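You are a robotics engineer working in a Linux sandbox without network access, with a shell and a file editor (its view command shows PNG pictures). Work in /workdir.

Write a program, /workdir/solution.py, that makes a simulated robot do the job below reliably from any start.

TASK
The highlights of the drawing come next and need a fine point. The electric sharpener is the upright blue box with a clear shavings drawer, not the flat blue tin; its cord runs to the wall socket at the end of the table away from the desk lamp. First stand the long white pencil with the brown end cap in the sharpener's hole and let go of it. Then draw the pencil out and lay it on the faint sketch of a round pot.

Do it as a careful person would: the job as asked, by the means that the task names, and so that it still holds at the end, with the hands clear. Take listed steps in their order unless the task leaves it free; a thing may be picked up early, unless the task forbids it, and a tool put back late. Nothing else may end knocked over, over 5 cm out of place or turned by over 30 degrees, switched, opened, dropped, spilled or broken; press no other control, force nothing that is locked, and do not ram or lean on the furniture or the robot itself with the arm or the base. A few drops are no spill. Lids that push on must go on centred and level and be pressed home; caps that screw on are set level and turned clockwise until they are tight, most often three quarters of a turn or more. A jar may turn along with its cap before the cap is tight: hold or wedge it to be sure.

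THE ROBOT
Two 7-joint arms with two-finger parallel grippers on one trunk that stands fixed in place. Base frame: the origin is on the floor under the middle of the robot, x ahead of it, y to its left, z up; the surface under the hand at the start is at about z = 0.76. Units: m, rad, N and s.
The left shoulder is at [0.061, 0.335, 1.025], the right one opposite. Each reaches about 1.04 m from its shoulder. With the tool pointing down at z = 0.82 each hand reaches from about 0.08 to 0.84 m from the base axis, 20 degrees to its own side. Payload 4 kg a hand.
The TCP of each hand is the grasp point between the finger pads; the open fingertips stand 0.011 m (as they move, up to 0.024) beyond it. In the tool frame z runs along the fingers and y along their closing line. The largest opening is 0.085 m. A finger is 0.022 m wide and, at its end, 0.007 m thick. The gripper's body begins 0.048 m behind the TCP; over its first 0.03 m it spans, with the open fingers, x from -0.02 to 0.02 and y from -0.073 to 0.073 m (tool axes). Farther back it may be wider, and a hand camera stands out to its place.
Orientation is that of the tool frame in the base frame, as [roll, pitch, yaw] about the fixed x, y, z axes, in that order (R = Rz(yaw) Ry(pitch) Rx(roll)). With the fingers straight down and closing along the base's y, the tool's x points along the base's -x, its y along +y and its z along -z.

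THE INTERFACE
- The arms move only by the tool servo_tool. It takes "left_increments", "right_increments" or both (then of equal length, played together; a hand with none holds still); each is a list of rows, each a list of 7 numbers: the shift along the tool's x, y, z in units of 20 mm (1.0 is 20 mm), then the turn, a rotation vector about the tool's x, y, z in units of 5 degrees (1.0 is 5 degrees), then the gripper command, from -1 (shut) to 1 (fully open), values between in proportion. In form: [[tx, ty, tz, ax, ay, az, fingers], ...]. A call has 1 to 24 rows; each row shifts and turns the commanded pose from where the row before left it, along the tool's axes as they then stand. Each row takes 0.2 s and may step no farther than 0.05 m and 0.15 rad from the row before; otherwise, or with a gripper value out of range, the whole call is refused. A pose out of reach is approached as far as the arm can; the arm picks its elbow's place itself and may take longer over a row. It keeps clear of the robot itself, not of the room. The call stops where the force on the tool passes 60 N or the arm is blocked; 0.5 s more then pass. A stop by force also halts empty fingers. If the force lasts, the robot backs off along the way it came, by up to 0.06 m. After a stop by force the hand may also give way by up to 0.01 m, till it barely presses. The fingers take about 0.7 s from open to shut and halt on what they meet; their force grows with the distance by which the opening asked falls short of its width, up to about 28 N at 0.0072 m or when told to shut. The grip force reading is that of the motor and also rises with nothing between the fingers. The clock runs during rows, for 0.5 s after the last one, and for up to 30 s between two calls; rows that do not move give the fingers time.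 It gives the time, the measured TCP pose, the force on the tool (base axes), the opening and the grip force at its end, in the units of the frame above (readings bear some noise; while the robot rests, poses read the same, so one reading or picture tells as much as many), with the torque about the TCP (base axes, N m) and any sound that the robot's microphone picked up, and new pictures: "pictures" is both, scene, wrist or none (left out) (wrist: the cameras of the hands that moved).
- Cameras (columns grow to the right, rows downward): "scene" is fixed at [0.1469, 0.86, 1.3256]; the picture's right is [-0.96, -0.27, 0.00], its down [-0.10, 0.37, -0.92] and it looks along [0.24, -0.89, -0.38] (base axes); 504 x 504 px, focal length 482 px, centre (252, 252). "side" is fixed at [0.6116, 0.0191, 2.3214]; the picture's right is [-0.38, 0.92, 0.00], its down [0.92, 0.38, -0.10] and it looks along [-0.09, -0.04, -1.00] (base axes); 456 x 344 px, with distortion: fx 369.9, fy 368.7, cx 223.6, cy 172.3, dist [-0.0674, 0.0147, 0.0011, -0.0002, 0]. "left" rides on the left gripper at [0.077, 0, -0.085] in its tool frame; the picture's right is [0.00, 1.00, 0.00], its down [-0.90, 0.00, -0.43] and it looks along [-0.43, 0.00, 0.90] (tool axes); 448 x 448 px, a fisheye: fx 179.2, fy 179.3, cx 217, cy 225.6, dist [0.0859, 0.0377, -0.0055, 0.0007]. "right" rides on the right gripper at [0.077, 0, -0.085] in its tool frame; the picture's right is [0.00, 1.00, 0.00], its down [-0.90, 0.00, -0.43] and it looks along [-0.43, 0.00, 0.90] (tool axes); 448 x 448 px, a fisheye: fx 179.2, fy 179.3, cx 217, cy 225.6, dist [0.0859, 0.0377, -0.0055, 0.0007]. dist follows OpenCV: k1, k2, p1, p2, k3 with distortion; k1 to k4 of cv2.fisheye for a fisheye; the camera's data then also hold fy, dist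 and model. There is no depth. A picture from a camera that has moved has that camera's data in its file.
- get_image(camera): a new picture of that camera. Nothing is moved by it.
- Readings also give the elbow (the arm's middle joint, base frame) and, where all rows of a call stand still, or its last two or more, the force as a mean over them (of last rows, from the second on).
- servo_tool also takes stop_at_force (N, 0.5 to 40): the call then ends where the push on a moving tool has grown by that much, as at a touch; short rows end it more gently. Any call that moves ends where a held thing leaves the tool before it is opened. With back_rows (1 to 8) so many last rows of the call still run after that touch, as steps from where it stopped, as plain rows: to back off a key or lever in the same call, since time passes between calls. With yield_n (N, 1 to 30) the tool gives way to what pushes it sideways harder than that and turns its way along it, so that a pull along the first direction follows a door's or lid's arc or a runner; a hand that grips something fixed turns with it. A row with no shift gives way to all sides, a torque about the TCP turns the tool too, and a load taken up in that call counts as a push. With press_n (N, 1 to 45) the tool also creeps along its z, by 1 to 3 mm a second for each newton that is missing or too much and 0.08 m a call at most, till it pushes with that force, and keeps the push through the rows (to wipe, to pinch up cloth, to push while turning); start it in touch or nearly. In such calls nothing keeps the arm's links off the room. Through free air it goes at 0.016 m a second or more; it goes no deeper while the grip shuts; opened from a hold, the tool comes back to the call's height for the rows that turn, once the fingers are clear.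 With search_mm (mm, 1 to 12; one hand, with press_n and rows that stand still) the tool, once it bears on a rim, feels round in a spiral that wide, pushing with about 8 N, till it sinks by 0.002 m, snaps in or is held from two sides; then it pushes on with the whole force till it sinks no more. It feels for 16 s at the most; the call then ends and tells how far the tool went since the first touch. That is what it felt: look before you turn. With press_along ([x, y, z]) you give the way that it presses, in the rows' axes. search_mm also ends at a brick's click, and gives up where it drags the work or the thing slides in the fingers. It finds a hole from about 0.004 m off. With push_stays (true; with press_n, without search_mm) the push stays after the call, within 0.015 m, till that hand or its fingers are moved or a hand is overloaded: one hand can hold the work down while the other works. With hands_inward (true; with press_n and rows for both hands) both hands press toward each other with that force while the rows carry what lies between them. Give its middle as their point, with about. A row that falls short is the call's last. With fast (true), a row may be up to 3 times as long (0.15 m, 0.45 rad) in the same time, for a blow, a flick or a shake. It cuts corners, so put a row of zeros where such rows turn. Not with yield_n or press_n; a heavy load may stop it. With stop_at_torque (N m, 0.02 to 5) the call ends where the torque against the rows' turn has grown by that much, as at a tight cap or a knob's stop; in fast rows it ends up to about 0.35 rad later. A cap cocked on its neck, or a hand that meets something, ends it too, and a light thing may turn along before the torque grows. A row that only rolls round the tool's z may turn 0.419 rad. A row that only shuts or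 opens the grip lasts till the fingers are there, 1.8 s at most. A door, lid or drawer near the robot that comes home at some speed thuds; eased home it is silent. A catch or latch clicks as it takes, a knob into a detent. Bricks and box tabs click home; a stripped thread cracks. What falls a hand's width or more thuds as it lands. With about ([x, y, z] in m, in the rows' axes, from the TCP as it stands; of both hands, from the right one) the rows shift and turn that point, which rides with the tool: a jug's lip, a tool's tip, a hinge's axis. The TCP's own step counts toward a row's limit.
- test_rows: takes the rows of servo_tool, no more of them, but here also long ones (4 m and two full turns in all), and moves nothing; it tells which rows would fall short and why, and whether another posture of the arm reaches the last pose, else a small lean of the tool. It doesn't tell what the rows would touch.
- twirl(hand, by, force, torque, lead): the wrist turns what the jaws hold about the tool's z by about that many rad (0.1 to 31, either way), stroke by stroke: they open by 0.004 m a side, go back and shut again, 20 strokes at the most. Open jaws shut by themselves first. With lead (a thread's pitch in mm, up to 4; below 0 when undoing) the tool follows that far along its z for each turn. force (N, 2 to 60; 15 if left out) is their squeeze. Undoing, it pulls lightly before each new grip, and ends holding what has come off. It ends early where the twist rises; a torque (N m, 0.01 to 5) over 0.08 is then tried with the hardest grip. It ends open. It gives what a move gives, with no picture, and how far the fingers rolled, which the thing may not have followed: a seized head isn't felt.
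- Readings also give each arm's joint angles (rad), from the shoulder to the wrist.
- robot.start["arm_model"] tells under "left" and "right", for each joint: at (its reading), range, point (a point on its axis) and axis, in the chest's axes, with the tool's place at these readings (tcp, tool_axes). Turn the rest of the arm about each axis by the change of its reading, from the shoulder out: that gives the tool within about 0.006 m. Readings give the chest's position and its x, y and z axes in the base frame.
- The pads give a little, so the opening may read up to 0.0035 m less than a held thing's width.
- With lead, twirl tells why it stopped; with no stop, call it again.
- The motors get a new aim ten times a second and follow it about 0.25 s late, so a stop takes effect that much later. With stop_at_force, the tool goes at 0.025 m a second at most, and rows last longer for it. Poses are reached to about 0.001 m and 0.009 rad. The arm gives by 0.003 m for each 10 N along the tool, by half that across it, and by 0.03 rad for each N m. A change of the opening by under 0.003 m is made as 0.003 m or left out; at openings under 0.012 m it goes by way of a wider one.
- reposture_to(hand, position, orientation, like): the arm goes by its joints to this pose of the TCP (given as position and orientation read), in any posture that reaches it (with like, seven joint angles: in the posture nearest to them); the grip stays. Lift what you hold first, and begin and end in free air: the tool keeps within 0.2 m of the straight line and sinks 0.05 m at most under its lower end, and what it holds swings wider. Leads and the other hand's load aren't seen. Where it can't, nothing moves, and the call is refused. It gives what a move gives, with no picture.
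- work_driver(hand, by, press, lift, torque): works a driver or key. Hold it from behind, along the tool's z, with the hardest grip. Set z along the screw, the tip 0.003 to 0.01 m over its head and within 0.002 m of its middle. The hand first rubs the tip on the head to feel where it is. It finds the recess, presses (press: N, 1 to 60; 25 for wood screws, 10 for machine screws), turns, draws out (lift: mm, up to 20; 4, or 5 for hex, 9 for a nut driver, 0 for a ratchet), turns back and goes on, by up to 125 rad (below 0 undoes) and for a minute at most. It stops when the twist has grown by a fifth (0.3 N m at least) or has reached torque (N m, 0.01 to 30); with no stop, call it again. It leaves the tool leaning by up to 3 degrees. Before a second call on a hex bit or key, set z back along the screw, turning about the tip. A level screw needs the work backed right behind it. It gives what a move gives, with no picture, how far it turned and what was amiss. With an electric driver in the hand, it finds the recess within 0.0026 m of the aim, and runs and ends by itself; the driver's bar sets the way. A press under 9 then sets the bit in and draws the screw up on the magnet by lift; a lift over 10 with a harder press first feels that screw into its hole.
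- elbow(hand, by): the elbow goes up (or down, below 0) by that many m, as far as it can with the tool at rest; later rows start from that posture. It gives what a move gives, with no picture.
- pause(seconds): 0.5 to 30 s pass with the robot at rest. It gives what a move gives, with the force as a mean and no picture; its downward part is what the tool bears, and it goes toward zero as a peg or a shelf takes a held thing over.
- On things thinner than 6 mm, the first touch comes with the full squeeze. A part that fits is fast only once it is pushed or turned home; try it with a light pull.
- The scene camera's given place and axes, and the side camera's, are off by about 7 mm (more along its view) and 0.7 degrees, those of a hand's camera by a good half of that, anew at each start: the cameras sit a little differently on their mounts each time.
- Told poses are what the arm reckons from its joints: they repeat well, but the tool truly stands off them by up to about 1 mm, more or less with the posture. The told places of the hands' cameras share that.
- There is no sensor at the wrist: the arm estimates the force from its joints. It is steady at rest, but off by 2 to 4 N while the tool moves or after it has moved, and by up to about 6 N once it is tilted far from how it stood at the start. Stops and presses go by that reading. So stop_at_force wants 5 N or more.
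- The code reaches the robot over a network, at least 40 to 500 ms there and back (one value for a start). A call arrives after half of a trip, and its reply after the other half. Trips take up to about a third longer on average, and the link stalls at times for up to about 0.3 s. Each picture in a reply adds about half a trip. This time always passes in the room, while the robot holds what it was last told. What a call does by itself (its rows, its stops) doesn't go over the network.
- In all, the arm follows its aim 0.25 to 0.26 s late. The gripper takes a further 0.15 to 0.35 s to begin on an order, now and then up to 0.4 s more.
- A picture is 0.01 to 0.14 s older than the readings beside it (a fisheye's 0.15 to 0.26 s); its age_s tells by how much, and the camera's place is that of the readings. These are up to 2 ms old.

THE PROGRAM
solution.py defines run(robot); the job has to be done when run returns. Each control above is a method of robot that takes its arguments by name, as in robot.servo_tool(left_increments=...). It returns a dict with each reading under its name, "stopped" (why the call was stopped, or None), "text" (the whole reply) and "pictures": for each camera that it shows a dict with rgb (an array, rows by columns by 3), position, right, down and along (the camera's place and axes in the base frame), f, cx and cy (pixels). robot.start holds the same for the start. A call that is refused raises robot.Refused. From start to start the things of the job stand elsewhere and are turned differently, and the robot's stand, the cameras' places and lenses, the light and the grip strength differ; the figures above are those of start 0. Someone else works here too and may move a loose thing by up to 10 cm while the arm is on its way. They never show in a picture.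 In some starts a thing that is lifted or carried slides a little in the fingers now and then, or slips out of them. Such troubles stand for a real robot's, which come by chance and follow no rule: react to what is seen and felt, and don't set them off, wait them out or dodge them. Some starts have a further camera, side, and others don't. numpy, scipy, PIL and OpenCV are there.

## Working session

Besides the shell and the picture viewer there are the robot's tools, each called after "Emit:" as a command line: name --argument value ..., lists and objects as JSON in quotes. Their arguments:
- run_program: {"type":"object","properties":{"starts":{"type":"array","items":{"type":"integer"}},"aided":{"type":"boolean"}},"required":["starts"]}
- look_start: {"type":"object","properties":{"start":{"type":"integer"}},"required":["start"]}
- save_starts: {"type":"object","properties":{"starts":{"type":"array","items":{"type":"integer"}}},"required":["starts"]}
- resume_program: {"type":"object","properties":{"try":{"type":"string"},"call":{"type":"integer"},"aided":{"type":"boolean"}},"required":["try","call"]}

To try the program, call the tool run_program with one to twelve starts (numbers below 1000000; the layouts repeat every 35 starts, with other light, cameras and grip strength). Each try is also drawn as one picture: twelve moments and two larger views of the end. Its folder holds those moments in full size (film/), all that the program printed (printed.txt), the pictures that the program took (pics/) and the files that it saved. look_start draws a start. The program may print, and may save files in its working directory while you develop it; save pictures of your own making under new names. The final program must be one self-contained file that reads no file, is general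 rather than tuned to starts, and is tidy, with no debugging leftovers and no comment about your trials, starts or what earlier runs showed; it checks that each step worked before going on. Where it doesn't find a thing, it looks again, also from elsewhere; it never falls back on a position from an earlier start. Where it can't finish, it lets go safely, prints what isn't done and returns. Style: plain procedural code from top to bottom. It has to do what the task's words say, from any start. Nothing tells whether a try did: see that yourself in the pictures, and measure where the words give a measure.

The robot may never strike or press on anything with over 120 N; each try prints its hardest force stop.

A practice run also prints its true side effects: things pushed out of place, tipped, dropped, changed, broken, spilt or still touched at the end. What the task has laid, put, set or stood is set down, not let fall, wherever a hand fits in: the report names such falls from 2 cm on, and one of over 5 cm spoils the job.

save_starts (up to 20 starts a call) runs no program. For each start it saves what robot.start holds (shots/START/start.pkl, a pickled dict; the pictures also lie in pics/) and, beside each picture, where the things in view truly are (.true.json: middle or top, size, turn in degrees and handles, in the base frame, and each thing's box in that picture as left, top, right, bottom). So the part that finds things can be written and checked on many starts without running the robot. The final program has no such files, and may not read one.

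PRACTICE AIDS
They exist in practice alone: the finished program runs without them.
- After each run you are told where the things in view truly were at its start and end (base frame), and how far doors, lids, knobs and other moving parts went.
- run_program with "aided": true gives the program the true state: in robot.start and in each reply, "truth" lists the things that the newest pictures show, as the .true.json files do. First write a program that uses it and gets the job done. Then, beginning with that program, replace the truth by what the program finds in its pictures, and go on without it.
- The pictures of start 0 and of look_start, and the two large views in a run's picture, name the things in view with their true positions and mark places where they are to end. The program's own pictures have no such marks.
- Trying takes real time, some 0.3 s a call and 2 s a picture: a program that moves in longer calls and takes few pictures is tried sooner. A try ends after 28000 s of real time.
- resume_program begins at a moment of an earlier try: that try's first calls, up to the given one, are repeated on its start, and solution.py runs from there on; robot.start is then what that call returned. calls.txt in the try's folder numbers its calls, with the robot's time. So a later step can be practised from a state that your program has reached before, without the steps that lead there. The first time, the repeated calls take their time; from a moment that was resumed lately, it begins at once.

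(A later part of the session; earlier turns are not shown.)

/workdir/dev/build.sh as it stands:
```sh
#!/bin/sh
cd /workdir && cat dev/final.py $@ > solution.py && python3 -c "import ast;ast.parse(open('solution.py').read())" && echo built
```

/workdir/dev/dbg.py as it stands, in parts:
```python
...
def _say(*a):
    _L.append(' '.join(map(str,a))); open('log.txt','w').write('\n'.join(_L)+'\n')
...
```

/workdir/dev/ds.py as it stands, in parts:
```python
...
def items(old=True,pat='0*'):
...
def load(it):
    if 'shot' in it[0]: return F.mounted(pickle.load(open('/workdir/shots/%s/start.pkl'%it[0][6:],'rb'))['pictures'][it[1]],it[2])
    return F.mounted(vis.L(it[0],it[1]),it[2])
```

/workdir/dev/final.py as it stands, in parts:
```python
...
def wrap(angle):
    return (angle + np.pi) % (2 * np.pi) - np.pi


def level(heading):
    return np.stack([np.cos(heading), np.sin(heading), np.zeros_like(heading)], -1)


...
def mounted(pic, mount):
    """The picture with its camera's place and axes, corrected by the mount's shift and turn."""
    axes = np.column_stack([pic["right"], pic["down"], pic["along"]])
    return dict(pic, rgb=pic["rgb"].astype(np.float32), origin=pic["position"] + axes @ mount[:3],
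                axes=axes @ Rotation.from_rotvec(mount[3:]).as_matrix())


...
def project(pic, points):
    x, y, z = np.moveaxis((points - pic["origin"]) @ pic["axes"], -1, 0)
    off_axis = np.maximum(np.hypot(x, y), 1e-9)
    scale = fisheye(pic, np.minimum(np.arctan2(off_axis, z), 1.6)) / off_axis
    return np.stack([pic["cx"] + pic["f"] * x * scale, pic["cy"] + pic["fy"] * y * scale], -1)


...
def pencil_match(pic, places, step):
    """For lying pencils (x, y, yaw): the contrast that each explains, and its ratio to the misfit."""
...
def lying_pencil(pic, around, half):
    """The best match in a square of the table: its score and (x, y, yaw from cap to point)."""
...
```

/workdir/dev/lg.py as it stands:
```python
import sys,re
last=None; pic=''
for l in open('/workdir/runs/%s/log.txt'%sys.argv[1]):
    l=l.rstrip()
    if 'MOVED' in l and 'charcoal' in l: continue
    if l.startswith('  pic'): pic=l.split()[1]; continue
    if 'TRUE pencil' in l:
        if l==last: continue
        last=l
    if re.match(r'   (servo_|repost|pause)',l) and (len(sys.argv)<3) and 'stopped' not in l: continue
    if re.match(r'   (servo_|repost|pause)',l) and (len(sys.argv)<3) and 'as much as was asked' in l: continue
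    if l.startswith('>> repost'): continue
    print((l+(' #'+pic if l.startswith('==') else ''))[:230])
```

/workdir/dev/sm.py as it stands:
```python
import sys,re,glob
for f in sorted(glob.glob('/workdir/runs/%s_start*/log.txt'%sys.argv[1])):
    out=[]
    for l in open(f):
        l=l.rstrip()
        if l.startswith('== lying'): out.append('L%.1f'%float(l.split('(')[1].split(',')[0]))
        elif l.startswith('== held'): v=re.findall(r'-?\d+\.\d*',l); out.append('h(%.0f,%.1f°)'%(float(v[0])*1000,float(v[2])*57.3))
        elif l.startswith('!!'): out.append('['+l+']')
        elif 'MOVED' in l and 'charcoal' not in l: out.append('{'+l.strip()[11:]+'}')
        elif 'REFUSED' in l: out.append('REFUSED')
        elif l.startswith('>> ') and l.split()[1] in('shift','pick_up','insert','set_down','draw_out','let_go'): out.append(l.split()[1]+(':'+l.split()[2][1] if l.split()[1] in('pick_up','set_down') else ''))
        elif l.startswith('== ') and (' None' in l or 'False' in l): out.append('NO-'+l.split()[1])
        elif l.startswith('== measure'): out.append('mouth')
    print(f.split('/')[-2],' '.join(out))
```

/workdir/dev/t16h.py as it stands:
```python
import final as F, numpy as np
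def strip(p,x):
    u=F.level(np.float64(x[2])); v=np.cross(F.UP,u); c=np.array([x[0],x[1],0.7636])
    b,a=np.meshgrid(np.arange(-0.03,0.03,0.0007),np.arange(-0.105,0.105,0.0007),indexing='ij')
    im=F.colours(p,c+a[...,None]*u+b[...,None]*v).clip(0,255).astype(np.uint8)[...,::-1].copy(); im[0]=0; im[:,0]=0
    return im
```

```bash
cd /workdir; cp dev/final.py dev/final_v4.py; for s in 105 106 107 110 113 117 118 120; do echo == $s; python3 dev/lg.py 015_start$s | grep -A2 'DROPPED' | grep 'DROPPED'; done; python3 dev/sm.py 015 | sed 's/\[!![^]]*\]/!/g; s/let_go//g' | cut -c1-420
```

```text
== 105
!! DROPPED at [0.5743, -0.169, 0.955] stage 2
== 106
!! DROPPED at [0.8476, -0.1457, 0.9995] stage 3
== 107
!! DROPPED at [0.6863, -0.212, 1.0256] stage 5
== 110
!! DROPPED at [0.5308, 0.0557, 0.9229] stage 7
== 113
!! DROPPED at [0.5477, 0.0898, 0.9132] stage 7
== 117
!! DROPPED at [0.5609, -0.1139, 0.9975] stage 6
== 118
!! DROPPED at [0.5307, 0.0574, 0.922] stage 7
== 120
!! DROPPED at [0.8868, -0.3821, 1.0023] stage 3
015_start105 L6.0 shift pick_up:r L9.4 L7.2 set_down:r L7.7 mouth pick_up:r L8.5 L9.3 insert ! stage 2] !   NO-standing_pencil ! mouth NO-standing_pencil   L3.1 L2.9 L2.5 L2.8 L1.9 L1.1 L2.3 L1.0 L2.0 L2.3 L0.9 L1.0 shift pick_up:r L2.9 L3.1 set_down:r L9.4 mouth pick_up:r L7.8 L8.0 insert h(-106,0.5°) draw_out set_down:r L6.3
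015_start106 L7.4 mouth pick_up:r L11.4 L7.3 insert ! stage 3] !   NO-standing_pencil ! mouth NO-standing_pencil   L0.8 L0.9 L1.2 L0.8 L2.5 L1.3 L0.5 L0.9 L1.0 L1.4 L2.9 L1.8 shift pick_up:l L2.6 L1.7 ! !   L0.7 L1.0 L2.0 L1.1 L2.8 L1.5 L1.1 L0.9 L1.0 L1.3 L2.8 L1.9 shift pick_up:l L2.4 L2.3 ! !   L0.7 L0.9 L1.1 L0.8 L2.7 L1.3 L0.9 L0.8 L1.2 L1.4 L2.7 L1.5 shift pick_up:l L4.3 L3.1 set_down:l L7.3 {broken willow stic
015_start107 L5.3 shift pick_up:r L6.4 L7.1 set_down:r L6.0 mouth pick_up:r L6.4 L6.5 insert h(-109,0.2°) ! mouth draw_out ! stage 5] !   NO-standing_pencil mouth NO-standing_pencil   L0.5 L1.2 L1.4 L5.1 shift pick_up:r L3.1 L2.0 ! !   L0.6 L1.1 L1.5 L4.9 shift pick_up:r L6.1 L7.0 set_down:r L2.2 L0.5 L1.2 L1.3 L1.1 L1.9 L0.7 L1.1 L2.5 L3.5
015_start110 L5.8 shift pick_up:l L7.4 L8.4 set_down:l L11.3 mouth pick_up:r L10.2 L10.0 insert h(-107,0.2°) ! mouth draw_out set_down:r ! stage 7] !   L4.5 shift pick_up:l L3.7 L3.4 set_down:l L3.1
015_start113 L5.8 shift pick_up:l L10.8 L8.2 set_down:l L13.9 mouth pick_up:r L12.6 L8.7 insert h(-109,0.3°) ! mouth draw_out set_down:r ! stage 7] !   L6.3 shift pick_up:l L8.1 L9.4 set_down:l L3.4
015_start117 L3.8 shift pick_up:r L11.1 L11.7 set_down:r L7.7 mouth pick_up:r L7.8 L8.3 insert h(-108,0.9°) ! mouth draw_out set_down:r ! stage 6] !   L4.4 shift pick_up:l L6.4 L5.5 set_down:l L5.1
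015_start118 L8.0 shift pick_up:r L10.1 L7.3 set_down:r L7.8 mouth pick_up:r L7.9 L8.4 insert h(-110,0.8°) ! mouth draw_out set_down:r ! stage 7] !   L6.9 shift pick_up:l L12.3 L9.8 set_down:l L4.0
015_start120 L5.9 mouth pick_up:r L14.3 L11.1 insert ! stage 3] !   {thin paper stump [ 0.63  -0.245  0.764] [ 0.629 -0.237  0.764]} NO-standing_pencil ! mouth NO-standing_pencil   L0.6 L1.1 L2.0 L3.8 shift pick_up:r L5.3 L10.5 set_down:r L5.9 mouth pick_up:r L7.4 L8.6 insert h(-111,-7.2°) draw_out set_down:r L6.1
```

```bash
cd /workdir && python3 dev/lg.py 015_start106 | sed -n '/DROPPED/,$p' | grep -v 'let_go\|mouth_in\|lying_pencil ([01]\.' | cut -c1-130 | head -70
```

```text
!! DROPPED at [0.8476, -0.1457, 0.9995] stage 3
!! insert test: the held thing left the tool
>> find_standing_pencil (right, [ 0.904 -0.175  0.866])
   TRUE pencil [0.908 0.051 0.782] 166.0 180
== standing_pencil None 2.9s #14
!! BLINDED
>> find_mouth (right)
== measure_mouth [ 0.9035 -0.1744  0.8669] 0.8s #17
>> find_standing_pencil (right, [ 0.9035 -0.1744  0.8669])
== standing_pencil None 3.3s #19
>> find_pencil (right, left)
== lying_pencil (2.5193, [0.9174 0.0689 2.898 ]) 2.0s #24
== lying_pencil (2.9203, [0.9151 0.0434 2.911 ]) 1.6s #30
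>> shift (right, left, [0.9151 0.0434 2.911 ], ([ 0.408 -0.076  0.76 ]), 2)
== fit_mount [ 0.0031 -0.0013  0.0004  0.0019  0.0043  0.0034] 0.8s #35
>> pick_up (left, [0.9151 0.0434 2.911 ], 0.13, 3.1416, 0.9)
== lying_pencil (2.6359, [0.9174 0.049  2.899 ]) 1.8s #36
!! pick_up the pencil is not where it was seen
!! shift the pencil is not where it was seen
>> find_pencil (right, left)
== lying_pencil (2.8294, [0.9183 0.069  2.901 ]) 1.8s #42
== lying_pencil (2.845, [0.9171 0.0375 2.911 ]) 2.2s #48
>> shift (right, left, [0.9171 0.0375 2.911 ], ([ 0.408 -0.076  0.76 ]), 3)
>> pick_up (left, [0.9171 0.0375 2.911 ], 0.13, 3.1416, 0.9)
== lying_pencil (2.413, [0.9047 0.0522 6.038 ]) 2.0s #50
== lying_pencil (2.2564, [0.9107 0.0519 6.041 ]) 2.1s #51
!! pick_up the pencil is not where it was seen
!! shift the pencil is not where it was seen
>> find_pencil (right, left)
== lying_pencil (2.6779, [0.9176 0.0688 2.896 ]) 2.2s #56
== lying_pencil (2.6994, [0.917 0.037 2.908]) 2.1s #62
>> shift (right, left, [0.917 0.037 2.908], ([ 0.408 -0.076  0.76 ]), 4)
>> pick_up (left, [0.917 0.037 2.908], 0.081, 3.1416, 0.9)
== lying_pencil (4.3496, [0.9124 0.0504 2.898 ]) 2.1s #64
   TRUE pencil [0.908 0.052 0.782] 166.0 180
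== lying_pencil (3.1394, [0.9111 0.0501 6.021 ]) 2.0s #65
== touch_table True 0.0s #65
>> set_down (left, [ 0.408 -0.076  0.76 ])
== touch_table True 0.0s #65
   TRUE pencil [ 0.416 -0.062  0.764] 62.0 150
== lying_pencil (7.2578, [ 0.4149 -0.0633  1.073 ]) 2.2s #66
>> find_mouth (right)
   TRUE MOVED broken willow stick [0.917 0.    0.765] [ 0.897 -0.006  0.765]
== measure_mouth [ 0.9037 -0.175   0.8669] 0.8s #69
>> pick_up (right, [ 0.4149 -0.0633  1.073 ], 0.053, 3.1416, 1.5708)
== lying_pencil (10.0474, [ 0.4169 -0.0635  1.073 ]) 2.2s #70
== lying_pencil (6.9556, [ 0.4163 -0.0624  1.068 ]) 2.2s #71
== touch_table True 0.0s #71
>> insert (right, [ 0.9037 -0.175   0.8669])
   TRUE pencil [ 0.815 -0.11   0.964] -169.0 114
   TRUE pencil [ 0.905 -0.174  0.977] 14.0 89
== held_pencil [-0.1065  0.0008  0.037 ] 0.0s #73
   TRUE pencil [ 0.904 -0.174  0.906] -177.0 90
== ring_shows True 0.0s #74
>> find_standing_pencil (right, [ 0.9037 -0.175   0.8669])
   TRUE pencil [ 0.898 -0.178  0.906] 31.0 86
== standing_pencil ([ 0.8904 -0.1834  0.987 ], [ 0.0973  0.0616 -0.9933]) 2.9s #76
>> draw_out (right, [ 0.8904 -0.1834  0.987 ], [ 0.0973  0.0616 -0.9933])
>> find_sketch (left)
   TRUE pencil [ 0.579 -0.157  0.967] -163.0 123
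== sketch_in [0.702 0.3   0.76 ] 0.2s #77
>> set_down (right, [ 0.408 -0.076  0.76 ])
== touch_table True 0.0s #77
   TRUE pencil [ 0.409 -0.076  0.764] 137.0 150
== lying_pencil (11.0392, [ 0.4063 -0.0757  2.389 ]) 2.0s #78
>> find_sketch (left)
== sketch_in [0.702 0.3   0.76 ] 0.2s #79
>> shift (right, left, [ 0.4063 -0.0757  2.389 ], ([0.702 0.3   0.76 ], [ 0.408 -0.076  0.76 ]), 4)
>> pick_up (left, [ 0.4063 -0.0757  2.389 ], 0.032, 3.1416, 1.5708)
== lying_pencil (8.9523, [ 0.4074 -0.0757  2.384 ]) 1.9s #80
```

```bash
cd /workdir && python3 - <<'E'
import glob,re,collections
d=collections.defaultdict(list)
for f in sorted(glob.glob('runs/0*_start*/log.txt')):
    run,st=re.search(r'(\d+)_start(\d+)',f).groups()
    if int(run)<7 or int(run)==10: continue
    p=m=None
    for l in open(f):
        if p is None and l.startswith('>> pick_up'): p=[float(x) for x in re.search(r'\[([^\]]*)\]',l).group(1).split()][:2]
        if m is None and l.startswith('>> insert'): m=[float(x) for x in re.search(r'\[([^\]]*)\]',l).group(1).split()][:2]
    d[int(st)%35].append((st,p,m))
import numpy as np
n=0
for k in sorted(d):
    P=np.array([p for s,p,m in d[k] if p]); M=np.array([m for s,p,m in d[k] if m]); n+=len(d[k])
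    print(k,len(d[k]),'pencil spread',np.round(np.ptp(P,0)*1000),'mouth spread',np.round(np.ptp(M,0)*1000,1))
print(n)
E
```

```text
0 4 pencil spread [382. 193.] mouth spread [2.2 3.1]
1 3 pencil spread [2. 3.] mouth spread [1.2 1.5]
2 4 pencil spread [3. 1.] mouth spread [4.3 1.9]
3 3 pencil spread [3. 1.] mouth spread [2.6 0.8]
4 3 pencil spread [2. 3.] mouth spread [1. 2.]
5 3 pencil spread [1. 1.] mouth spread [3.3 0.7]
6 3 pencil spread [3. 2.] mouth spread [1.  0.5]
7 3 pencil spread [1. 2.] mouth spread [0.9 1.2]
8 4 pencil spread [2. 2.] mouth spread [1.  2.1]
9 3 pencil spread [2. 1.] mouth spread [0.1 0.9]
10 3 pencil spread [1. 1.] mouth spread [0.3 1.3]
11 4 pencil spread [2. 2.] mouth spread [2.4 1.1]
12 4 pencil spread [3. 4.] mouth spread [2.  1.8]
13 4 pencil spread [3. 2.] mouth spread [3.2 1.3]
14 3 pencil spread [3. 1.] mouth spread [3.3 2.8]
15 3 pencil spread [3. 2.] mouth spread [4.6 2.5]
16 3 pencil spread [2. 3.] mouth spread [0.7 1.5]
17 3 pencil spread [3. 0.] mouth spread [1.9 2.1]
18 2 pencil spread [1. 2.] mouth spread [0.7 1.9]
19 2 pencil spread [0. 0.] mouth spread [0.5 0.1]
64
```

```bash
cd /workdir && for f in runs/0{07,08,12,15}_start{0,35,70,105}/log.txt; do [ -f $f ] && echo $f $(grep -m1 '>> pick_up' $f) $(grep -m1 'TRUE pencil' $f); done; python3 - <<'E'
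import glob,re,numpy as np
# measured mouth against the truth (layout table from aided logs)
truth={}
for f in sorted(glob.glob('/workdir/runs/0*_start*/log.txt')):
    st=int(re.search(r'_start(\d+)',f).group(1))
    for l in open(f):
        if 'TRUE sharpener' in l: truth[st%35]=np.array([float(x) for x in re.search(r'\[([^\]]*)\]',l).group(1).split()])
E=[]
for f in sorted(glob.glob('/workdir/runs/0*_start*/log.txt')):
    run,st=re.search(r'(\d+)_start(\d+)',f).groups()
    if int(run)<7 or int(run)==10 or int(st)%35 not in truth: continue
    for l in open(f):
        if l.startswith('== measure_mouth ['):
            m=np.array([float(x) for x in re.search(r'\[([^\]]*)\]',l).group(1).split()])
            e=(m-truth[int(st)%35]-[0,0,0.042])*1000; E.append(e)
            if np.hypot(*e[:2])>2.2: print(run,st,np.round(e,1))
            break
E=np.array(E); print(len(E),E.mean(0).round(2),E.std(0).round(2))
E
```

```text
runs/007_start0/log.txt >> pick_up (right, [0.6325 0.0557 0.04 ], 0.053, 3.1416, 1.5708) TRUE pencil [ 0.255 -0.135 0.764] -4.0 0
runs/008_start35/log.txt >> pick_up (right, [ 0.2525 -0.1344 6.214 ], 0.053, 3.1416, 1.5708) TRUE pencil [ 0.255 -0.135 0.764] -4.0 0
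runs/012_start70/log.txt >> pick_up (right, [ 0.2503 -0.137 6.215 ], 0.081, 3.1416, 1.5708) TRUE pencil [ 0.255 -0.135 0.764] -4.0 0
runs/015_start105/log.txt >> pick_up (right, [ 0.2502 -0.1352 6.214 ], 0.081, 3.1416, 1.5708) TRUE pencil [ 0.255 -0.135 0.764] -4.0 0
007 0 [ 2.7 -0.7 -1.9]
007 13 [-3.1  1.3  1.1]
007 2 [-1.9  1.8  0. ]
008 37 [-1.8  1.3 -0.3]
009 50 [-2.6 -0.3  2.1]
009 52 [-2.2  1.1 -0.6]
011 51 [-1.3 -2.   1.2]
011 52 [-2.4  1.3 -0.3]
012 75 [2.2 1.3 0.2]
013 84 [-3.9  0.1  1.1]
013 85 [-1.5  1.8 -0.6]
013 88 [-1.4 -1.7  0.6]
014 119 [-0.6  2.9  2.5]
015 107 [-2.3  0.6  0.6]
015 113 [-1.4 -1.7  0.9]
015 118 [-1.3  2.   0.6]
62 [-0.45  0.01  0.49] [1.35 1.1  0.77]
```

```bash
cd /workdir && cat > dev/wrong.py <<'E'

# ======== practice-only: feed the program one wrong place of each kind, to exercise the recovery ========
_W={}
_rng=np.random.default_rng()
def _once(k,n=1):
    _W[k]=_W.get(k,0)+1; return _W[k]<=n
def _off(r):
    a=_rng.uniform(0,2*np.pi); return r*level(np.array(a))
_fp=find_pencil
def find_pencil(*a):
    p=_fp(*a)
    if _once('p'): p=p+np.array([0.05,0.06,0.4]); _say('!! WRONG pencil',p)
    return p
_fm=find_mouth
def find_mouth(*a):
    p=_fm(*a)
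    if _once('m',2) and _W['m']==2 or _W['m']==1: p=p+np.array([-0.03,0.05,0]); _say('!! WRONG mouth',p)
    return p
_ho=hold_over
def hold_over(h,t,*a):
    if _once('h',2): t=t+_off(0.013); _say('!! WRONG hold',t)
    return _ho(h,t,*a)
_fs=find_sketch
def find_sketch(*a):
    p=_fs(*a)
    if _once('s'): p=p+np.array([-0.07,0.03,0]); _say('!! WRONG sketch',p)
    return p
E
dev/build.sh dev/dbg.py dev/wrong.py
```

```text
built
```

Emit:
run_program --starts '[121,122,123,124]' --aided true

```text
start 121: the program ran to its end; ended at 493 s after 239 calls; force stops 0; side effects: none; picture: runs/016_start121/film.png
truly, at the start (base frame, m): white charcoal pencil middle [0.38, 0.021, 0.764], turned -161.0 degrees; sharpener top [0.973, -0.347, 0.825], turned 42.0 degrees; pot sketch middle [0.652, 0.249, 0.76], its own corners [[0.509, 0.361, 0.76], [0.499, 0.151, 0.76], [0.796, 0.138, 0.76], [0.805, 0.347, 0.76]], 100% lying open; sandpaper block middle [0.52, -0.17, 0.764], turned -70.0 degrees; sponge middle [0.505, -0.41, 0.776]; vinyl eraser middle [0.61, -0.08, 0.766], turned 15.0 degrees; thin paper stump middle [0.63, -0.295, 0.764], turned 5.0 degrees; small blending brush middle [0.64, -0.25, 0.764], turned -13.0 degrees; soft charcoal pencil middle [0.567, 0.075, 0.763], turned -170.0 degrees; hard charcoal pencil middle [0.64, -0.335, 0.763], turned -4.0 degrees; medium charcoal pencil middle [0.6, 0.064, 0.763], turned -168.0 degrees; medium charcoal pencil middle [0.37, 0.4, 0.763], turned -90.0 degrees; electric eraser middle [0.637, -0.39, 0.769], turned 0.0 degrees; paper blending stump middle [0.29, 0.4, 0.766], turned -90.0 degrees; soft charcoal pencil middle [0.657, 0.102, 0.763], turned -163.0 degrees; medium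 charcoal pencil middle [0.65, 0.083, 0.763], turned -168.0 degrees
truly, at the end (base frame, m): white charcoal pencil middle [0.65, 0.252, 0.764], turned 160.0 degrees; sharpener top [0.973, -0.347, 0.825], turned 42.0 degrees; pot sketch middle [0.647, 0.253, 0.76], its own corners [[0.5, 0.36, 0.76], [0.497, 0.15, 0.76], [0.794, 0.146, 0.76], [0.797, 0.356, 0.76]], 100% lying open; sponge middle [0.505, -0.41, 0.776]; medium charcoal pencil middle [0.37, 0.4, 0.763], turned -90.0 degrees; electric eraser middle [0.637, -0.39, 0.769], turned 0.0 degrees; finished leaf study middle [0.615, 0.595, 0.76], its own corners [[0.461, 0.692, 0.76], [0.472, 0.482, 0.76], [0.769, 0.498, 0.762], [0.758, 0.707, 0.76]], 100% lying open; paper blending stump middle [0.29, 0.4, 0.766], turned -90.0 degrees; hard charcoal pencil middle [0.64, -0.335, 0.763], turned -4.0 degrees; pencil pot middle [0.74, -0.41, 0.81], turned -90.0 degrees; thin paper stump middle [0.63, -0.295, 0.764], turned 5.0 degrees; drawing board middle [0.58, -0.765, 0.809], turned -90.0 degrees; small blending brush middle [0.64, -0.25, 0.764], turned -13.0 degrees; sandpaper block middle [0.52, -0.17, 0.764], turned -70.0 degrees
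truly, parts that move: electric eraser button slides from 0 (shut) to 2 (open) mm: -0 at the start, -0 to -0 on the way, -0 at the end; compass leg turns from 0 (shut) to 45 (open) degrees: 0 at the start, 0 to 0 on the way, 0 at the end; pastel box lid turns from 0 (shut) to 105 (open) degrees: -0 at the start, -0 to -0 on the way, -0 at the end; dial turns from 0 (shut) to 355 (open) degrees: 0 at the start, 0 to 0 on the way, 0 at the end
Setback: the pencil is not where it was seen
Setback: the sharpener is not where it was seen
Setback: the pencil did not go into the hole
Done: the pencil stood in the sharpener and now lies on the pot sketch.
time 493.3

start 122: the program ran to its end; ended at 530 s after 237 calls; force stops 0; side effects: none; picture: runs/016_start122/film.png
truly, at the start (base frame, m): white charcoal pencil middle [0.28, 0.001, 0.764], turned 82.0 degrees; sharpener top [0.817, -0.227, 0.825], turned -46.0 degrees; pot sketch middle [0.652, 0.249, 0.76], its own corners [[0.509, 0.361, 0.76], [0.499, 0.151, 0.76], [0.796, 0.138, 0.76], [0.805, 0.347, 0.76]], 100% lying open; sandpaper block middle [0.52, -0.17, 0.764], turned -70.0 degrees; vinyl eraser middle [0.61, -0.08, 0.766], turned 15.0 degrees; medium charcoal pencil middle [0.37, 0.4, 0.763], turned -90.0 degrees; small blending brush middle [0.64, -0.25, 0.764], turned -13.0 degrees; soft charcoal pencil middle [0.567, 0.075, 0.763], turned -170.0 degrees; thin paper stump middle [0.63, -0.295, 0.764], turned 5.0 degrees; sponge middle [0.505, -0.41, 0.776]; paper blending stump middle [0.29, 0.4, 0.766], turned -90.0 degrees; medium charcoal pencil middle [0.6, 0.064, 0.763], turned -168.0 degrees; hard charcoal pencil middle [0.64, -0.335, 0.763], turned -4.0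 degrees
truly, at the end (base frame, m): white charcoal pencil middle [0.656, 0.254, 0.764], turned 161.0 degrees; sharpener top [0.817, -0.227, 0.825], turned -46.0 degrees; pot sketch middle [0.649, 0.254, 0.76], its own corners [[0.5, 0.358, 0.76], [0.501, 0.148, 0.76], [0.798, 0.15, 0.76], [0.797, 0.36, 0.76]], 100% lying open; sponge middle [0.505, -0.41, 0.776]; medium charcoal pencil middle [0.37, 0.4, 0.763], turned -90.0 degrees; electric eraser middle [0.637, -0.39, 0.769], turned 0.0 degrees; finished leaf study middle [0.615, 0.595, 0.76], its own corners [[0.461, 0.692, 0.76], [0.472, 0.482, 0.76], [0.769, 0.498, 0.762], [0.758, 0.707, 0.76]], 100% lying open; paper blending stump middle [0.29, 0.4, 0.766], turned -90.0 degrees; hard charcoal pencil middle [0.64, -0.335, 0.763], turned -4.0 degrees; pencil pot middle [0.74, -0.41, 0.81], turned -90.0 degrees; thin paper stump middle [0.63, -0.295, 0.764], turned 5.0 degrees; drawing board middle [0.58, -0.765, 0.809], turned -90.0 degrees; small blending brush middle [0.64, -0.25, 0.764], turned -13.0 degrees; sandpaper block middle [0.52, -0.17, 0.764], turned -70.0 degrees
truly, parts that move: electric eraser button slides from 0 (shut) to 2 (open) mm: -0 at the start, -0 to -0 on the way, -0 at the end; compass leg turns from 0 (shut) to 45 (open) degrees: 0 at the start, 0 to 0 on the way, 0 at the end; dial turns from 0 (shut) to 355 (open) degrees: 0 at the start, 0 to 0 on the way, 0 at the end
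Setback: the pencil is not where it was seen
Setback: the sharpener is not where it was seen
Setback: the pencil did not go into the hole
Done: the pencil stood in the sharpener and now lies on the pot sketch.
time 529.5

start 123: the program ran to its end; ended at 658 s after 308 calls; force stops 0; side effects: none; picture: runs/016_start123/film.png
truly, at the start (base frame, m): white charcoal pencil middle [0.339, -0.07, 0.764], turned -163.0 degrees; sharpener top [0.971, -0.396, 0.825], turned -151.0 degrees; pot sketch middle [0.652, 0.249, 0.76], its own corners [[0.509, 0.361, 0.76], [0.499, 0.151, 0.76], [0.796, 0.138, 0.76], [0.805, 0.347, 0.76]], 100% lying open; sandpaper block middle [0.52, -0.17, 0.764], turned -70.0 degrees; sponge middle [0.505, -0.41, 0.776]; thin paper stump middle [0.63, -0.295, 0.764], turned 5.0 degrees; small blending brush middle [0.64, -0.25, 0.764], turned -13.0 degrees; vinyl eraser middle [0.61, -0.08, 0.766], turned 15.0 degrees; soft charcoal pencil middle [0.567, 0.075, 0.763], turned -170.0 degrees; hard charcoal pencil middle [0.64, -0.335, 0.763], turned -4.0 degrees; electric eraser middle [0.637, -0.39, 0.769], turned 0.0 degrees; medium charcoal pencil middle [0.6, 0.064, 0.763], turned -168.0 degrees
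truly, at the end (base frame, m): white charcoal pencil middle [0.65, 0.245, 0.764], turned 69.0 degrees; sharpener top [0.971, -0.396, 0.825], turned -151.0 degrees; pot sketch middle [0.639, 0.25, 0.76], its own corners [[0.497, 0.363, 0.76], [0.485, 0.153, 0.76], [0.781, 0.136, 0.76], [0.793, 0.346, 0.76]], 100% lying open; sponge middle [0.505, -0.41, 0.776]; medium charcoal pencil middle [0.37, 0.4, 0.763], turned -90.0 degrees; electric eraser middle [0.637, -0.39, 0.769], turned 0.0 degrees; finished leaf study middle [0.615, 0.595, 0.76], its own corners [[0.461, 0.692, 0.76], [0.472, 0.482, 0.76], [0.769, 0.498, 0.762], [0.758, 0.707, 0.76]], 100% lying open; paper blending stump middle [0.29, 0.4, 0.766], turned -90.0 degrees; hard charcoal pencil middle [0.64, -0.335, 0.763], turned -4.0 degrees; pencil pot middle [0.74, -0.41, 0.81], turned -90.0 degrees; thin paper stump middle [0.63, -0.295, 0.764], turned 5.0 degrees; drawing board middle [0.58, -0.765, 0.809], turned -90.0 degrees; small blending brush middle [0.64, -0.25, 0.764], turned -13.0 degrees; sandpaper block middle [0.52, -0.17, 0.764], turned -70.0 degrees
truly, parts that move: electric eraser button slides from 0 (shut) to 2 (open) mm: -0 at the start, -0 to -0 on the way, -0 at the end; compass leg turns from 0 (shut) to 45 (open) degrees: 0 at the start, 0 to 0 on the way, 0 at the end; pastel box lid turns from 0 (shut) to 105 (open) degrees: -0 at the start, -0 to -0 on the way, -0 at the end; drawing board clip turns from 0 (shut) to 32 (open) degrees: -0 at the start, -0 to -0 on the way, -0 at the end; dial turns from 0 (shut) to 355 (open) degrees: 0 at the start, 0 to 0 on the way, 0 at the end
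Setback: the pencil is not where it was seen
Setback: the sharpener is not where it was seen
Setback: the pencil did not go into the hole
Setback: the fingers missed the pencil
Setback: the pencil is not where it was seen
Done: the pencil stood in the sharpener and now lies on the pot sketch.
time 657.7

start 124: the program ran to its end; ended at 582 s after 236 calls; force stops 0; side effects: none; picture: runs/016_start124/film.png
truly, at the start (base frame, m): white charcoal pencil middle [0.246, -0.13, 0.764], turned 150.0 degrees; sharpener top [0.858, -0.422, 0.825], turned 171.0 degrees; pot sketch middle [0.652, 0.249, 0.76], its own corners [[0.509, 0.361, 0.76], [0.499, 0.151, 0.76], [0.796, 0.138, 0.76], [0.805, 0.347, 0.76]], 100% lying open; sponge middle [0.505, -0.41, 0.776]; soft charcoal pencil middle [0.567, 0.075, 0.763], turned -170.0 degrees; medium charcoal pencil middle [0.6, 0.064, 0.763], turned -168.0 degrees; sandpaper block middle [0.52, -0.17, 0.764], turned -70.0 degrees; medium charcoal pencil middle [0.65, 0.083, 0.763], turned -168.0 degrees; soft charcoal pencil middle [0.657, 0.102, 0.763], turned -163.0 degrees; soft charcoal pencil middle [0.642, 0.046, 0.763], turned -170.0 degrees; electric eraser middle [0.637, -0.39, 0.769], turned 0.0 degrees; medium charcoal pencil middle [0.668, 0.071, 0.763], turned 12.0 degrees; hard charcoal pencil middle [0.64, -0.335, 0.763], turned -4.0 degrees; thin paper stump middle [0.63, -0.295, 0.764], turned 5.0 degrees; soft charcoal pencil middle [0.673, 0.096, 0.763], turned -168.0 degrees; small blending brush middle [0.64, -0.25, 0.764], turned -13.0 degrees
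truly, at the end (base frame, m): white charcoal pencil middle [0.654, 0.242, 0.764], turned 159.0 degrees; sharpener top [0.858, -0.422, 0.825], turned 171.0 degrees; pot sketch middle [0.656, 0.246, 0.76], its own corners [[0.515, 0.361, 0.76], [0.5, 0.152, 0.76], [0.797, 0.131, 0.76], [0.811, 0.341, 0.76]], 100% lying open; sponge middle [0.505, -0.41, 0.776]; medium charcoal pencil middle [0.37, 0.4, 0.763], turned -90.0 degrees; electric eraser middle [0.637, -0.39, 0.769], turned 0.0 degrees; finished leaf study middle [0.615, 0.595, 0.76], its own corners [[0.461, 0.692, 0.76], [0.472, 0.482, 0.76], [0.769, 0.498, 0.762], [0.758, 0.707, 0.76]], 100% lying open; paper blending stump middle [0.29, 0.4, 0.766], turned -90.0 degrees; hard charcoal pencil middle [0.64, -0.335, 0.763], turned -4.0 degrees; pencil pot middle [0.74, -0.41, 0.81], turned -90.0 degrees; thin paper stump middle [0.63, -0.295, 0.764], turned 5.0 degrees; drawing board middle [0.58, -0.765, 0.809], turned -90.0 degrees; small blending brush middle [0.64, -0.25, 0.764], turned -13.0 degrees; sandpaper block middle [0.52, -0.17, 0.764], turned -70.0 degrees
truly, parts that move: electric eraser button slides from 0 (shut) to 2 (open) mm: -0 at the start, -0 to -0 on the way, -0 at the end; compass leg turns from 0 (shut) to 45 (open) degrees: 0 at the start, 0 to 0 on the way, 0 at the end; drawing board clip turns from 0 (shut) to 32 (open) degrees: -0 at the start, -0 to -0 on the way, -0 at the end
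Setback: the pencil is not where it was seen
Setback: the sharpener is not where it was seen
Setback: the pencil did not go into the hole
Done: the pencil stood in the sharpener and now lies on the pot sketch.
time 581.0
```

```bash
cd /workdir; python3 dev/lg.py 016_start123 v | sed -n '/WRONG sketch/,$p' | grep -v 'let_go\|mouth_in\|repost' | sed 's/ q \[[^]]*\]//' | cut -c1-130 | head -75
```

```text
!! WRONG sketch [0.582 0.272 0.76 ]
>> set_down (right, [0.582 0.272 0.76 ])
   servo_ r t 391.1 [0.4806, -0.0403, 0.9521] F [0.4, 1.1, 0.2] w 0.0072
   servo_ r t 393.7 [0.5638, 0.2216, 0.8681] F [-0.7, 0.9, 0.1] w 0.0072
   servo_ r t 395.2 [0.5645, 0.2216, 0.8131] F [0.2, 2.1, 0.9] w 0.0072
   servo_ r t 396.9 [0.5636, 0.2212, 0.7941] F [0.5, 2.3, 0.9] w 0.0072
   servo_ r t 400.1 [0.564, 0.2212, 0.787] F [0.9, 2.4, 1.3] w 0.0072 stopped in row 13 (right hand): the force on the tool change
== touch_table True 0.0s #43
   servo_ r t 401.3 [0.5639, 0.2213, 0.7891] F [0.7, 2.0, -0.3] w 0.0072
   servo_ r t 402.4 [0.564, 0.2212, 0.7903] F [0.8, 1.9, -0.6] w 0.026
   servo_ r t 404.2 [0.5644, 0.2213, 0.8265] F [1.1, 1.8, -0.7] w 0.026
   servo_ r t 405.6 [0.5567, 0.2025, 0.8707] F [0.7, 1.9, -2.2] w 0.0852
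   TRUE pencil [0.584 0.272 0.764] 69.0 0
== lying_pencil (6.5499, [0.5832 0.2752 1.197 ]) 1.9s #44
   servo_ r t 409.8 [0.5564, 0.2024, 0.9804] F [-0.4, 0.6, -0.3] w 0.0852
   servo_ r t 420.2 [0.4804, -0.4798, 1.0802] F [-0.5, 0.7, -1.4] w 0.0852
>> find_sketch (left)
== sketch_in [0.654 0.242 0.76 ] 0.3s #45
>> shift (right, left, [0.5832 0.2752 1.197 ], ([0.654 0.242 0.76 ], [0.352 0.076 0.76 ]), 3)
   servo_ l t 425.5 [0.3599, 0.1, 1.0203] F [0.6, -0.8, 1.1] w 0.0852
   servo_ l t 427.4 [0.5062, 0.193, 0.9549] F [1.9, -0.9, 0.0] w 0.0852
   servo_ l t 430.9 [0.5975, 0.2451, 0.9551] F [1.1, -0.7, 1.6] w 0.0852
   servo_ l t 436.4 [0.5521, 0.0977, 0.9549] F [-0.5, -0.7, 1.2] w 0.0852
   servo_ l t 437.3 [0.552, 0.0975, 0.9551] F [-0.2, -0.5, 0.7] w 0.0852
   servo_ l t 441.6 [0.5837, 0.1699, 0.9253] F [-0.4, -1.3, 0.2] w 0.0852
== fit_mount [-0.001   0.0013  0.0052  0.007  -0.0063 -0.0034] 0.9s #49
>> pick_up (left, [0.5832 0.2752 1.197 ], 0.13, 3.1416, 1.5708)
   servo_ l t 447.7 [0.6016, 0.3208, 0.9641] F [-0.5, -1.6, 1.7] w 0.0852
   servo_ l t 452.9 [0.6012, 0.3206, 0.8584] F [1.9, -0.8, 2.3] w 0.0852
== lying_pencil (3.686, [0.5922 0.2679 1.067 ]) 2.1s #50
   servo_ l t 458.4 [0.6156, 0.3108, 0.8016] F [-0.7, -1.3, 2.8] w 0.026
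== lying_pencil (3.564, [0.5931 0.2676 1.058 ]) 2.3s #51
   servo_ l t 462.0 [0.6173, 0.3099, 0.796] F [0.5, -1.6, 2.8] w 0.026
   servo_ l t 463.4 [0.6179, 0.3101, 0.7905] F [2.1, -1.0, 4.2] w 0.026
   servo_ l t 465.0 [0.6181, 0.3099, 0.7906] F [0.8, -0.8, 3.4] w 0.026 stopped in row 5 (left hand): the force on the tool change
   servo_ l t 466.7 [0.6182, 0.3099, 0.7906] F [0.2, -0.3, 3.1] w 0.026 stopped in row 6 (left hand): the force on the tool change
== touch_table True 0.0s #51
   servo_ l t 467.9 [0.6176, 0.3101, 0.7907] F [-0.4, 0.2, 0.7] w 0.0
!! pick_up the fingers missed the pencil
!! shift the fingers missed the pencil
   servo_ l t 469.2 [0.6177, 0.3101, 0.7908] F [0.2, 0.9, 1.3] w 0.026
   servo_ l t 472.2 [0.618, 0.3101, 0.9806] F [-0.1, -2.1, 2.5] w 0.026
   servo_ l t 478.2 [0.4797, 0.4802, 1.08] F [0.6, -1.1, -0.3] w 0.0852
>> find_pencil (right, left)
   servo_ r t 483.1 [0.3601, -0.1002, 1.02] F [0.7, -0.3, 0.1] w 0.0852
   servo_ r t 484.3 [0.3601, -0.1002, 1.0201] F [0.7, -0.4, 0.0] w 0.0852
   TRUE pencil [0.584 0.278 0.764] 66.0 60
   TRUE MOVED pot sketch [0.653 0.25  0.76 ] [0.65  0.246 0.76 ]
== lying_pencil (1.0083, [0.5582 0.2874 1.526 ]) 1.8s #52
   servo_ r t 488.3 [0.3999, -0.3298, 0.9999] F [-0.5, 0.6, 0.4] w 0.0852
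== lying_pencil (1.0616, [ 0.6388 -0.2946  0.084 ]) 1.6s #53
   servo_ r t 492.8 [0.5603, -0.0299, 1.0002] F [-0.8, 1.1, -0.3] w 0.0852
== lying_pencil (1.2347, [ 0.8814 -0.069   1.617 ]) 1.6s #54
   servo_ r t 496.8 [0.6003, -0.3005, 1.0] F [-1.0, 1.0, -0.1] w 0.0852
== lying_pencil (1.154, [ 0.6182 -0.2963  3.235 ]) 1.6s #55
   servo_ r t 500.5 [0.7603, -0.3004, 1.05] F [0.0, -1.0, -0.4] w 0.0852
== lying_pencil (1.2235, [0.6514 0.0602 0.174 ]) 1.4s #56
   servo_ r t 504.6 [0.7199, -0.0201, 1.0194] F [-0.4, -0.8, 0.5] w 0.0852
== lying_pencil (1.0173, [ 0.636  -0.2991  0.065 ]) 1.5s #57
   servo_ r t 510.6 [0.4801, -0.4798, 1.0798] F [1.3, 1.3, -0.7] w 0.0852
   servo_ l t 515.5 [0.3597, 0.1003, 1.0199] F [1.6, 0.5, 1.9] w 0.0852
   servo_ l t 516.7 [0.3597, 0.1003, 1.02] F [1.6, 0.3, 2.0] w 0.0852
== lying_pencil (5.9465, [0.5842 0.2784 1.142 ]) 1.5s #58
   servo_ l t 523.1 [0.4804, 0.4797, 1.0796] F [-0.3, -1.1, 1.3] w 0.0852
>> find_sketch (left)
== sketch_in [0.65  0.246 0.76 ] 0.2s #59
>> shift (right, left, [0.5842 0.2784 1.142 ], ([0.65  0.246 0.76 ], [0.352 0.076 0.76 ]), 4)
   servo_ l t 528.3 [0.36, 0.0998, 1.02] F [1.8, 0.6, 2.5] w 0.0852
>> pick_up (left, [0.5842 0.2784 1.142 ], 0.032, 3.1416, 1.5708)
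   servo_ l t 532.4 [0.5636, 0.2337, 0.9635] F [0.7, -1.5, 0.4] w 0.0852
   servo_ l t 537.6 [0.5639, 0.2339, 0.8591] F [0.6, -1.1, 1.5] w 0.0852
== lying_pencil (4.8123, [0.5776 0.2819 1.25  ]) 1.9s #60
   servo_ l t 542.8 [0.5619, 0.2355, 0.802] F [0.5, -1.7, 0.7] w 0.0264
== lying_pencil (8.6912, [0.5839 0.2795 1.151 ]) 1.9s #61
!! pick_up the pencil is not where it was seen
```

```bash
cd /workdir/dev && cat > t30.py <<'E'
import pickle,numpy as np,cv2,final as F
mount=np.array([-0.001,0.0013,0.0052,0.007,-0.0063,-0.0034])
ims=[]
for n,true in (('p050',(0.584,0.272,69)),('p051',(0.584,0.272,69)),('p060',(0.584,0.278,66))):
    r=pickle.load(open(f'/workdir/runs/016_start123/{n}.pkl','rb')); pic=F.mounted(r['pictures']['left'],mount)
    s,p=F.lying_pencil(pic,np.array([0.584,0.272,0]),0.14)
    t=np.array([true[0],true[1],np.radians(true[2])])
    nud=np.mgrid[-2:3,-2:3,-2:3].reshape(3,-1).T*[1,1,6]
    for step in (0.001,0.0005):
        tr=t+step*nud; t=tr[np.prod(F.pencil_match(pic,tr,0.0015),0).argmax()]
    print(n,'found',p.round(4),np.round(F.pencil_match(pic,p[None],0.0015),4).ravel(),'true',t.round(4),np.round(F.pencil_match(pic,t[None],0.0015),4).ravel())
    im=cv2.resize(r['pictures']['left']['rgb'],None,fx=2,fy=2,interpolation=cv2.INTER_CUBIC)
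    for q,c in ((p,(255,0,0)),):
        for st in (0,0.162):
            u=F.project(pic,np.array([q[0],q[1],0.7636])+(st-0.081)*F.level(q[2]))*2+0.5
            cv2.circle(im,tuple(int(v) for v in u),3,c,-1)
    ims.append(im[40:640,230:650])
cv2.imwrite('/workdir/view/z.png',np.hstack(ims)[...,::-1])
E
python3 t30.py
```

```text
p050 found [0.5837 0.2722 1.203 ] [0.0597 6.8515] true [0.5835 0.2725 1.2043] [0.0621 6.6099]
p051 found [0.5934 0.2677 1.052 ] [0.0447 3.4218] true [0.5845 0.272  1.1893] [0.0671 2.1465]
p060 found [0.5844 0.2791 1.151 ] [0.0572 9.8029] true [0.584  0.279  1.1549] [0.0583 9.6879]
```

View /workdir/view/z.png

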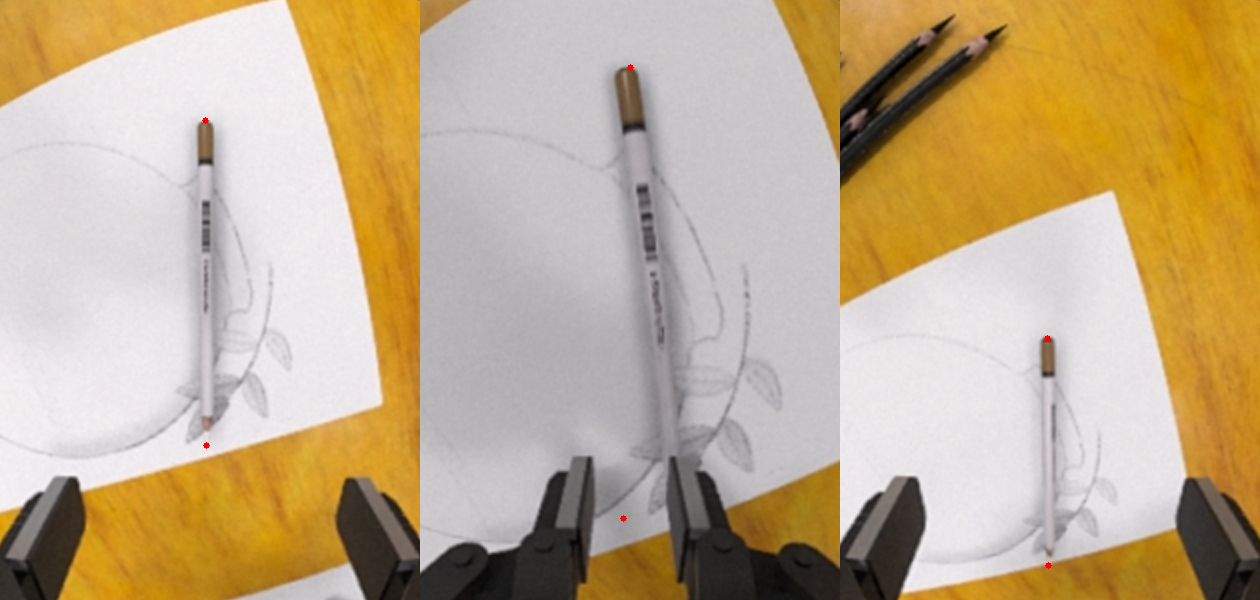

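```bash
cd /workdir/dev && cat ds.py t18.py t18r.py
```

```text
"""dataset of (tag, pic, true place or None)"""
import vis, final as F, numpy as np, glob, re, pickle, os
def tr(t): return np.array([*t['centre'][:2],np.radians(t['yaw'])])
def items(old=True,pat='0*'):
    out=[]
    if old:
      for run in vis.RUNS:
        for n in ['a_right','b_cal0','b_cal1','b_cal2','b_cal3','c_ring0','d_high0','d_mid0','d_low0','i_stand0','m_end','a_left','e_45']:
            if not os.path.exists(f'/workdir/runs/{run}/{n}.pkl'): continue
            t=None if n[0] in 'ei' else tr(vis.L(run,'d_low0' if n[0]<'k' else 'm_end')['truth']['white charcoal pencil'])
            out.append((run,n,vis.mount(run)*('left' not in n),t))
    for lg in sorted(glob.glob('/workdir/runs/%s/log.txt'%pat)):
        run=lg.split('/')[-2]
        if run<'007': continue
        mounts={'left':np.zeros(6),'right':np.zeros(6)}; t=None; cam=None
        for l in open(lg):
            if l.startswith('  pic'): n,cam='p%03d'%int(l.split()[1]),l.split()[2]
            elif l.startswith('== fit_mount') and '[' in l: mounts[cam]=np.array(l[l.index('[')+1:l.index(']')].split(),float)
            elif 'TRUE pencil' in l:
                c=np.array(l[l.index('[')+1:l.index(']')].split(),float); yaw=float(l[l.index(']')+1:].split()[0])
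                t=np.array([c[0],c[1],np.radians(yaw)]) if abs(c[2]-0.764)<0.01 else None
            elif l.startswith('== lying_pencil'): out.append((run,n,mounts[cam],t))
    if old:
      import json
      for k in range(20):
        for cam in('left','right'):
            t=[x for f in glob.glob(f'/workdir/shots/{k}/pics/*.true.json') for x in (lambda j:j if isinstance(j,list) else j['things'])(json.load(open(f))) if x['name']=='white charcoal pencil']
            out.append(('  shot%d'%k,cam,np.zeros(6),tr(t[0])))
    return [o for o in out if not (o[0]=='007_start2' and o[1]>'p046' or o[0]=='007_start0' and 'p023'<=o[1]<'p032')]
def load(it):
    if 'shot' in it[0]: return F.mounted(pickle.load(open('/workdir/shots/%s/start.pkl'%it[0][6:],'rb'))['pictures'][it[1]],it[2])
    return F.mounted(vis.L(it[0],it[1]),it[2])
import vis, final as F, numpy as np, cv2, ds, sys, pickle
from t16h import strip
from multiprocessing import Pool
np.set_printoptions(precision=2,suppress=True,linewidth=200)
def one(it):
    p=ds.load(it); t=it[3]
    r,s=F.lying_pencil(p,p["origin"],0.36)[::-1]
    ok=t is not None and np.linalg.norm(r[:2]-t[:2])<0.02 and abs(F.wrap(r[2]-t[2]))<0.3
    vis_=False;d=0
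    if t is not None:
        ends=np.array([*t[:2],0.7636])+np.array([[-0.08],[0],[0.06]])*F.level(t[2]); u,v=((F.project(p,ends)-[p['cx'],p['cy']])/p['f']).T
        vis_=bool(((np.hypot(u,v)<1.15)&((v<0.6)|(abs(u)<0.35)&(v<0.9))).all()) and abs(t[:2]-p['origin'][:2]).max()<0.3; d=np.linalg.norm(ends[1]-p['origin'])
    return dict(it=it,r=r,s=s,ok=ok,vis=vis_,d=d,m=F.pencil_match(p,r[None],0.0015)[0]*100,im=strip(p,r),imt=None if t is None else strip(p,t))
if __name__=='__main__':
    res=Pool(2).map(one,ds.items(),4); pickle.dump(res,open('/tmp/t18.pkl','wb'))
import pickle,numpy as np,cv2,final as F
np.set_printoptions(precision=2,suppress=True,linewidth=200)
res=pickle.load(open('/tmp/t18.pkl','rb'))
T=sorted([x for x in res if x['ok']],key=lambda x:x['s']); Fa=sorted([x for x in res if not x['ok']],key=lambda x:-x['s']); M=[x for x in res if x['vis'] and not x['ok']]
print(len(T),len(Fa),len(M)); ims=[]
for name,L,k in(('true',T[:10],'im'),('false',Fa[:10],'im'),('missed',M[:10],'imt')):
    for x in L: print(name,x['it'][0][2:],x['it'][1],'d%.2f'%x['d'],'%.2f'%x['s'],x['m'], x['r'] if name=='false' else ''); ims.append(x[k])
    while len(ims)%5: ims.append(0*ims[0])
cv2.imwrite('/workdir/view/z.png',np.vstack([np.hstack(ims[i:i+5]) for i in range(0,len(ims),5)]))
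for lo,hi in((0,.14),(.14,.22),(.22,.34),(.34,1)):
    E=np.array([[(x['r'][:2]-x['it'][3][:2])@F.level(x['it'][3][2]+a)[:2]*1000 for a in(0,np.pi/2)]+[np.degrees(F.wrap(x['r'][2]-x['it'][3][2])),x['s']] for x in T if lo<x['d']<=hi])
    if len(E): print(lo,hi,len(E),'mean',E.mean(0),'std',E.std(0),'absmax',abs(E).max(0),'min s %.2f'%E[:,3].min())
```

```bash
cd /workdir/dev && export OMP_NUM_THREADS=1 && python3 - <<'E'
s=open('ds.py').read()
s=s.replace("if run<'007': continue","if run<'007' or run[:3] in('010','013'): continue")
open('ds.py','w').write(s)
s=open('t18.py').read()
s=s.replace("ok=t is not None and np.linalg.norm(r[:2]-t[:2])<0.02 and abs(F.wrap(r[2]-t[2]))<0.3","ok=t is not None and np.linalg.norm(r[:2]-t[:2])<0.025 and abs(F.wrap(r[2]-t[2]))<0.3")
s=s.replace("m=F.pencil_match(p,r[None],0.0015)[0]*100","m=0")
s=s.replace("open('/tmp/t18.pkl','wb')","open('/tmp/t18%s.pkl'%sys.argv[1],'wb')")
open('t18.py','w').write(s)
import ds; print(len(ds.items()))
E
(time python3 t18.py old) > /tmp/t18old.txt 2>&1; cat /tmp/t18old.txt
```

```text
1022
Still running in the background as job /tmp/bash_jobs.1000/b024a0efcbab (pid 5583).
```

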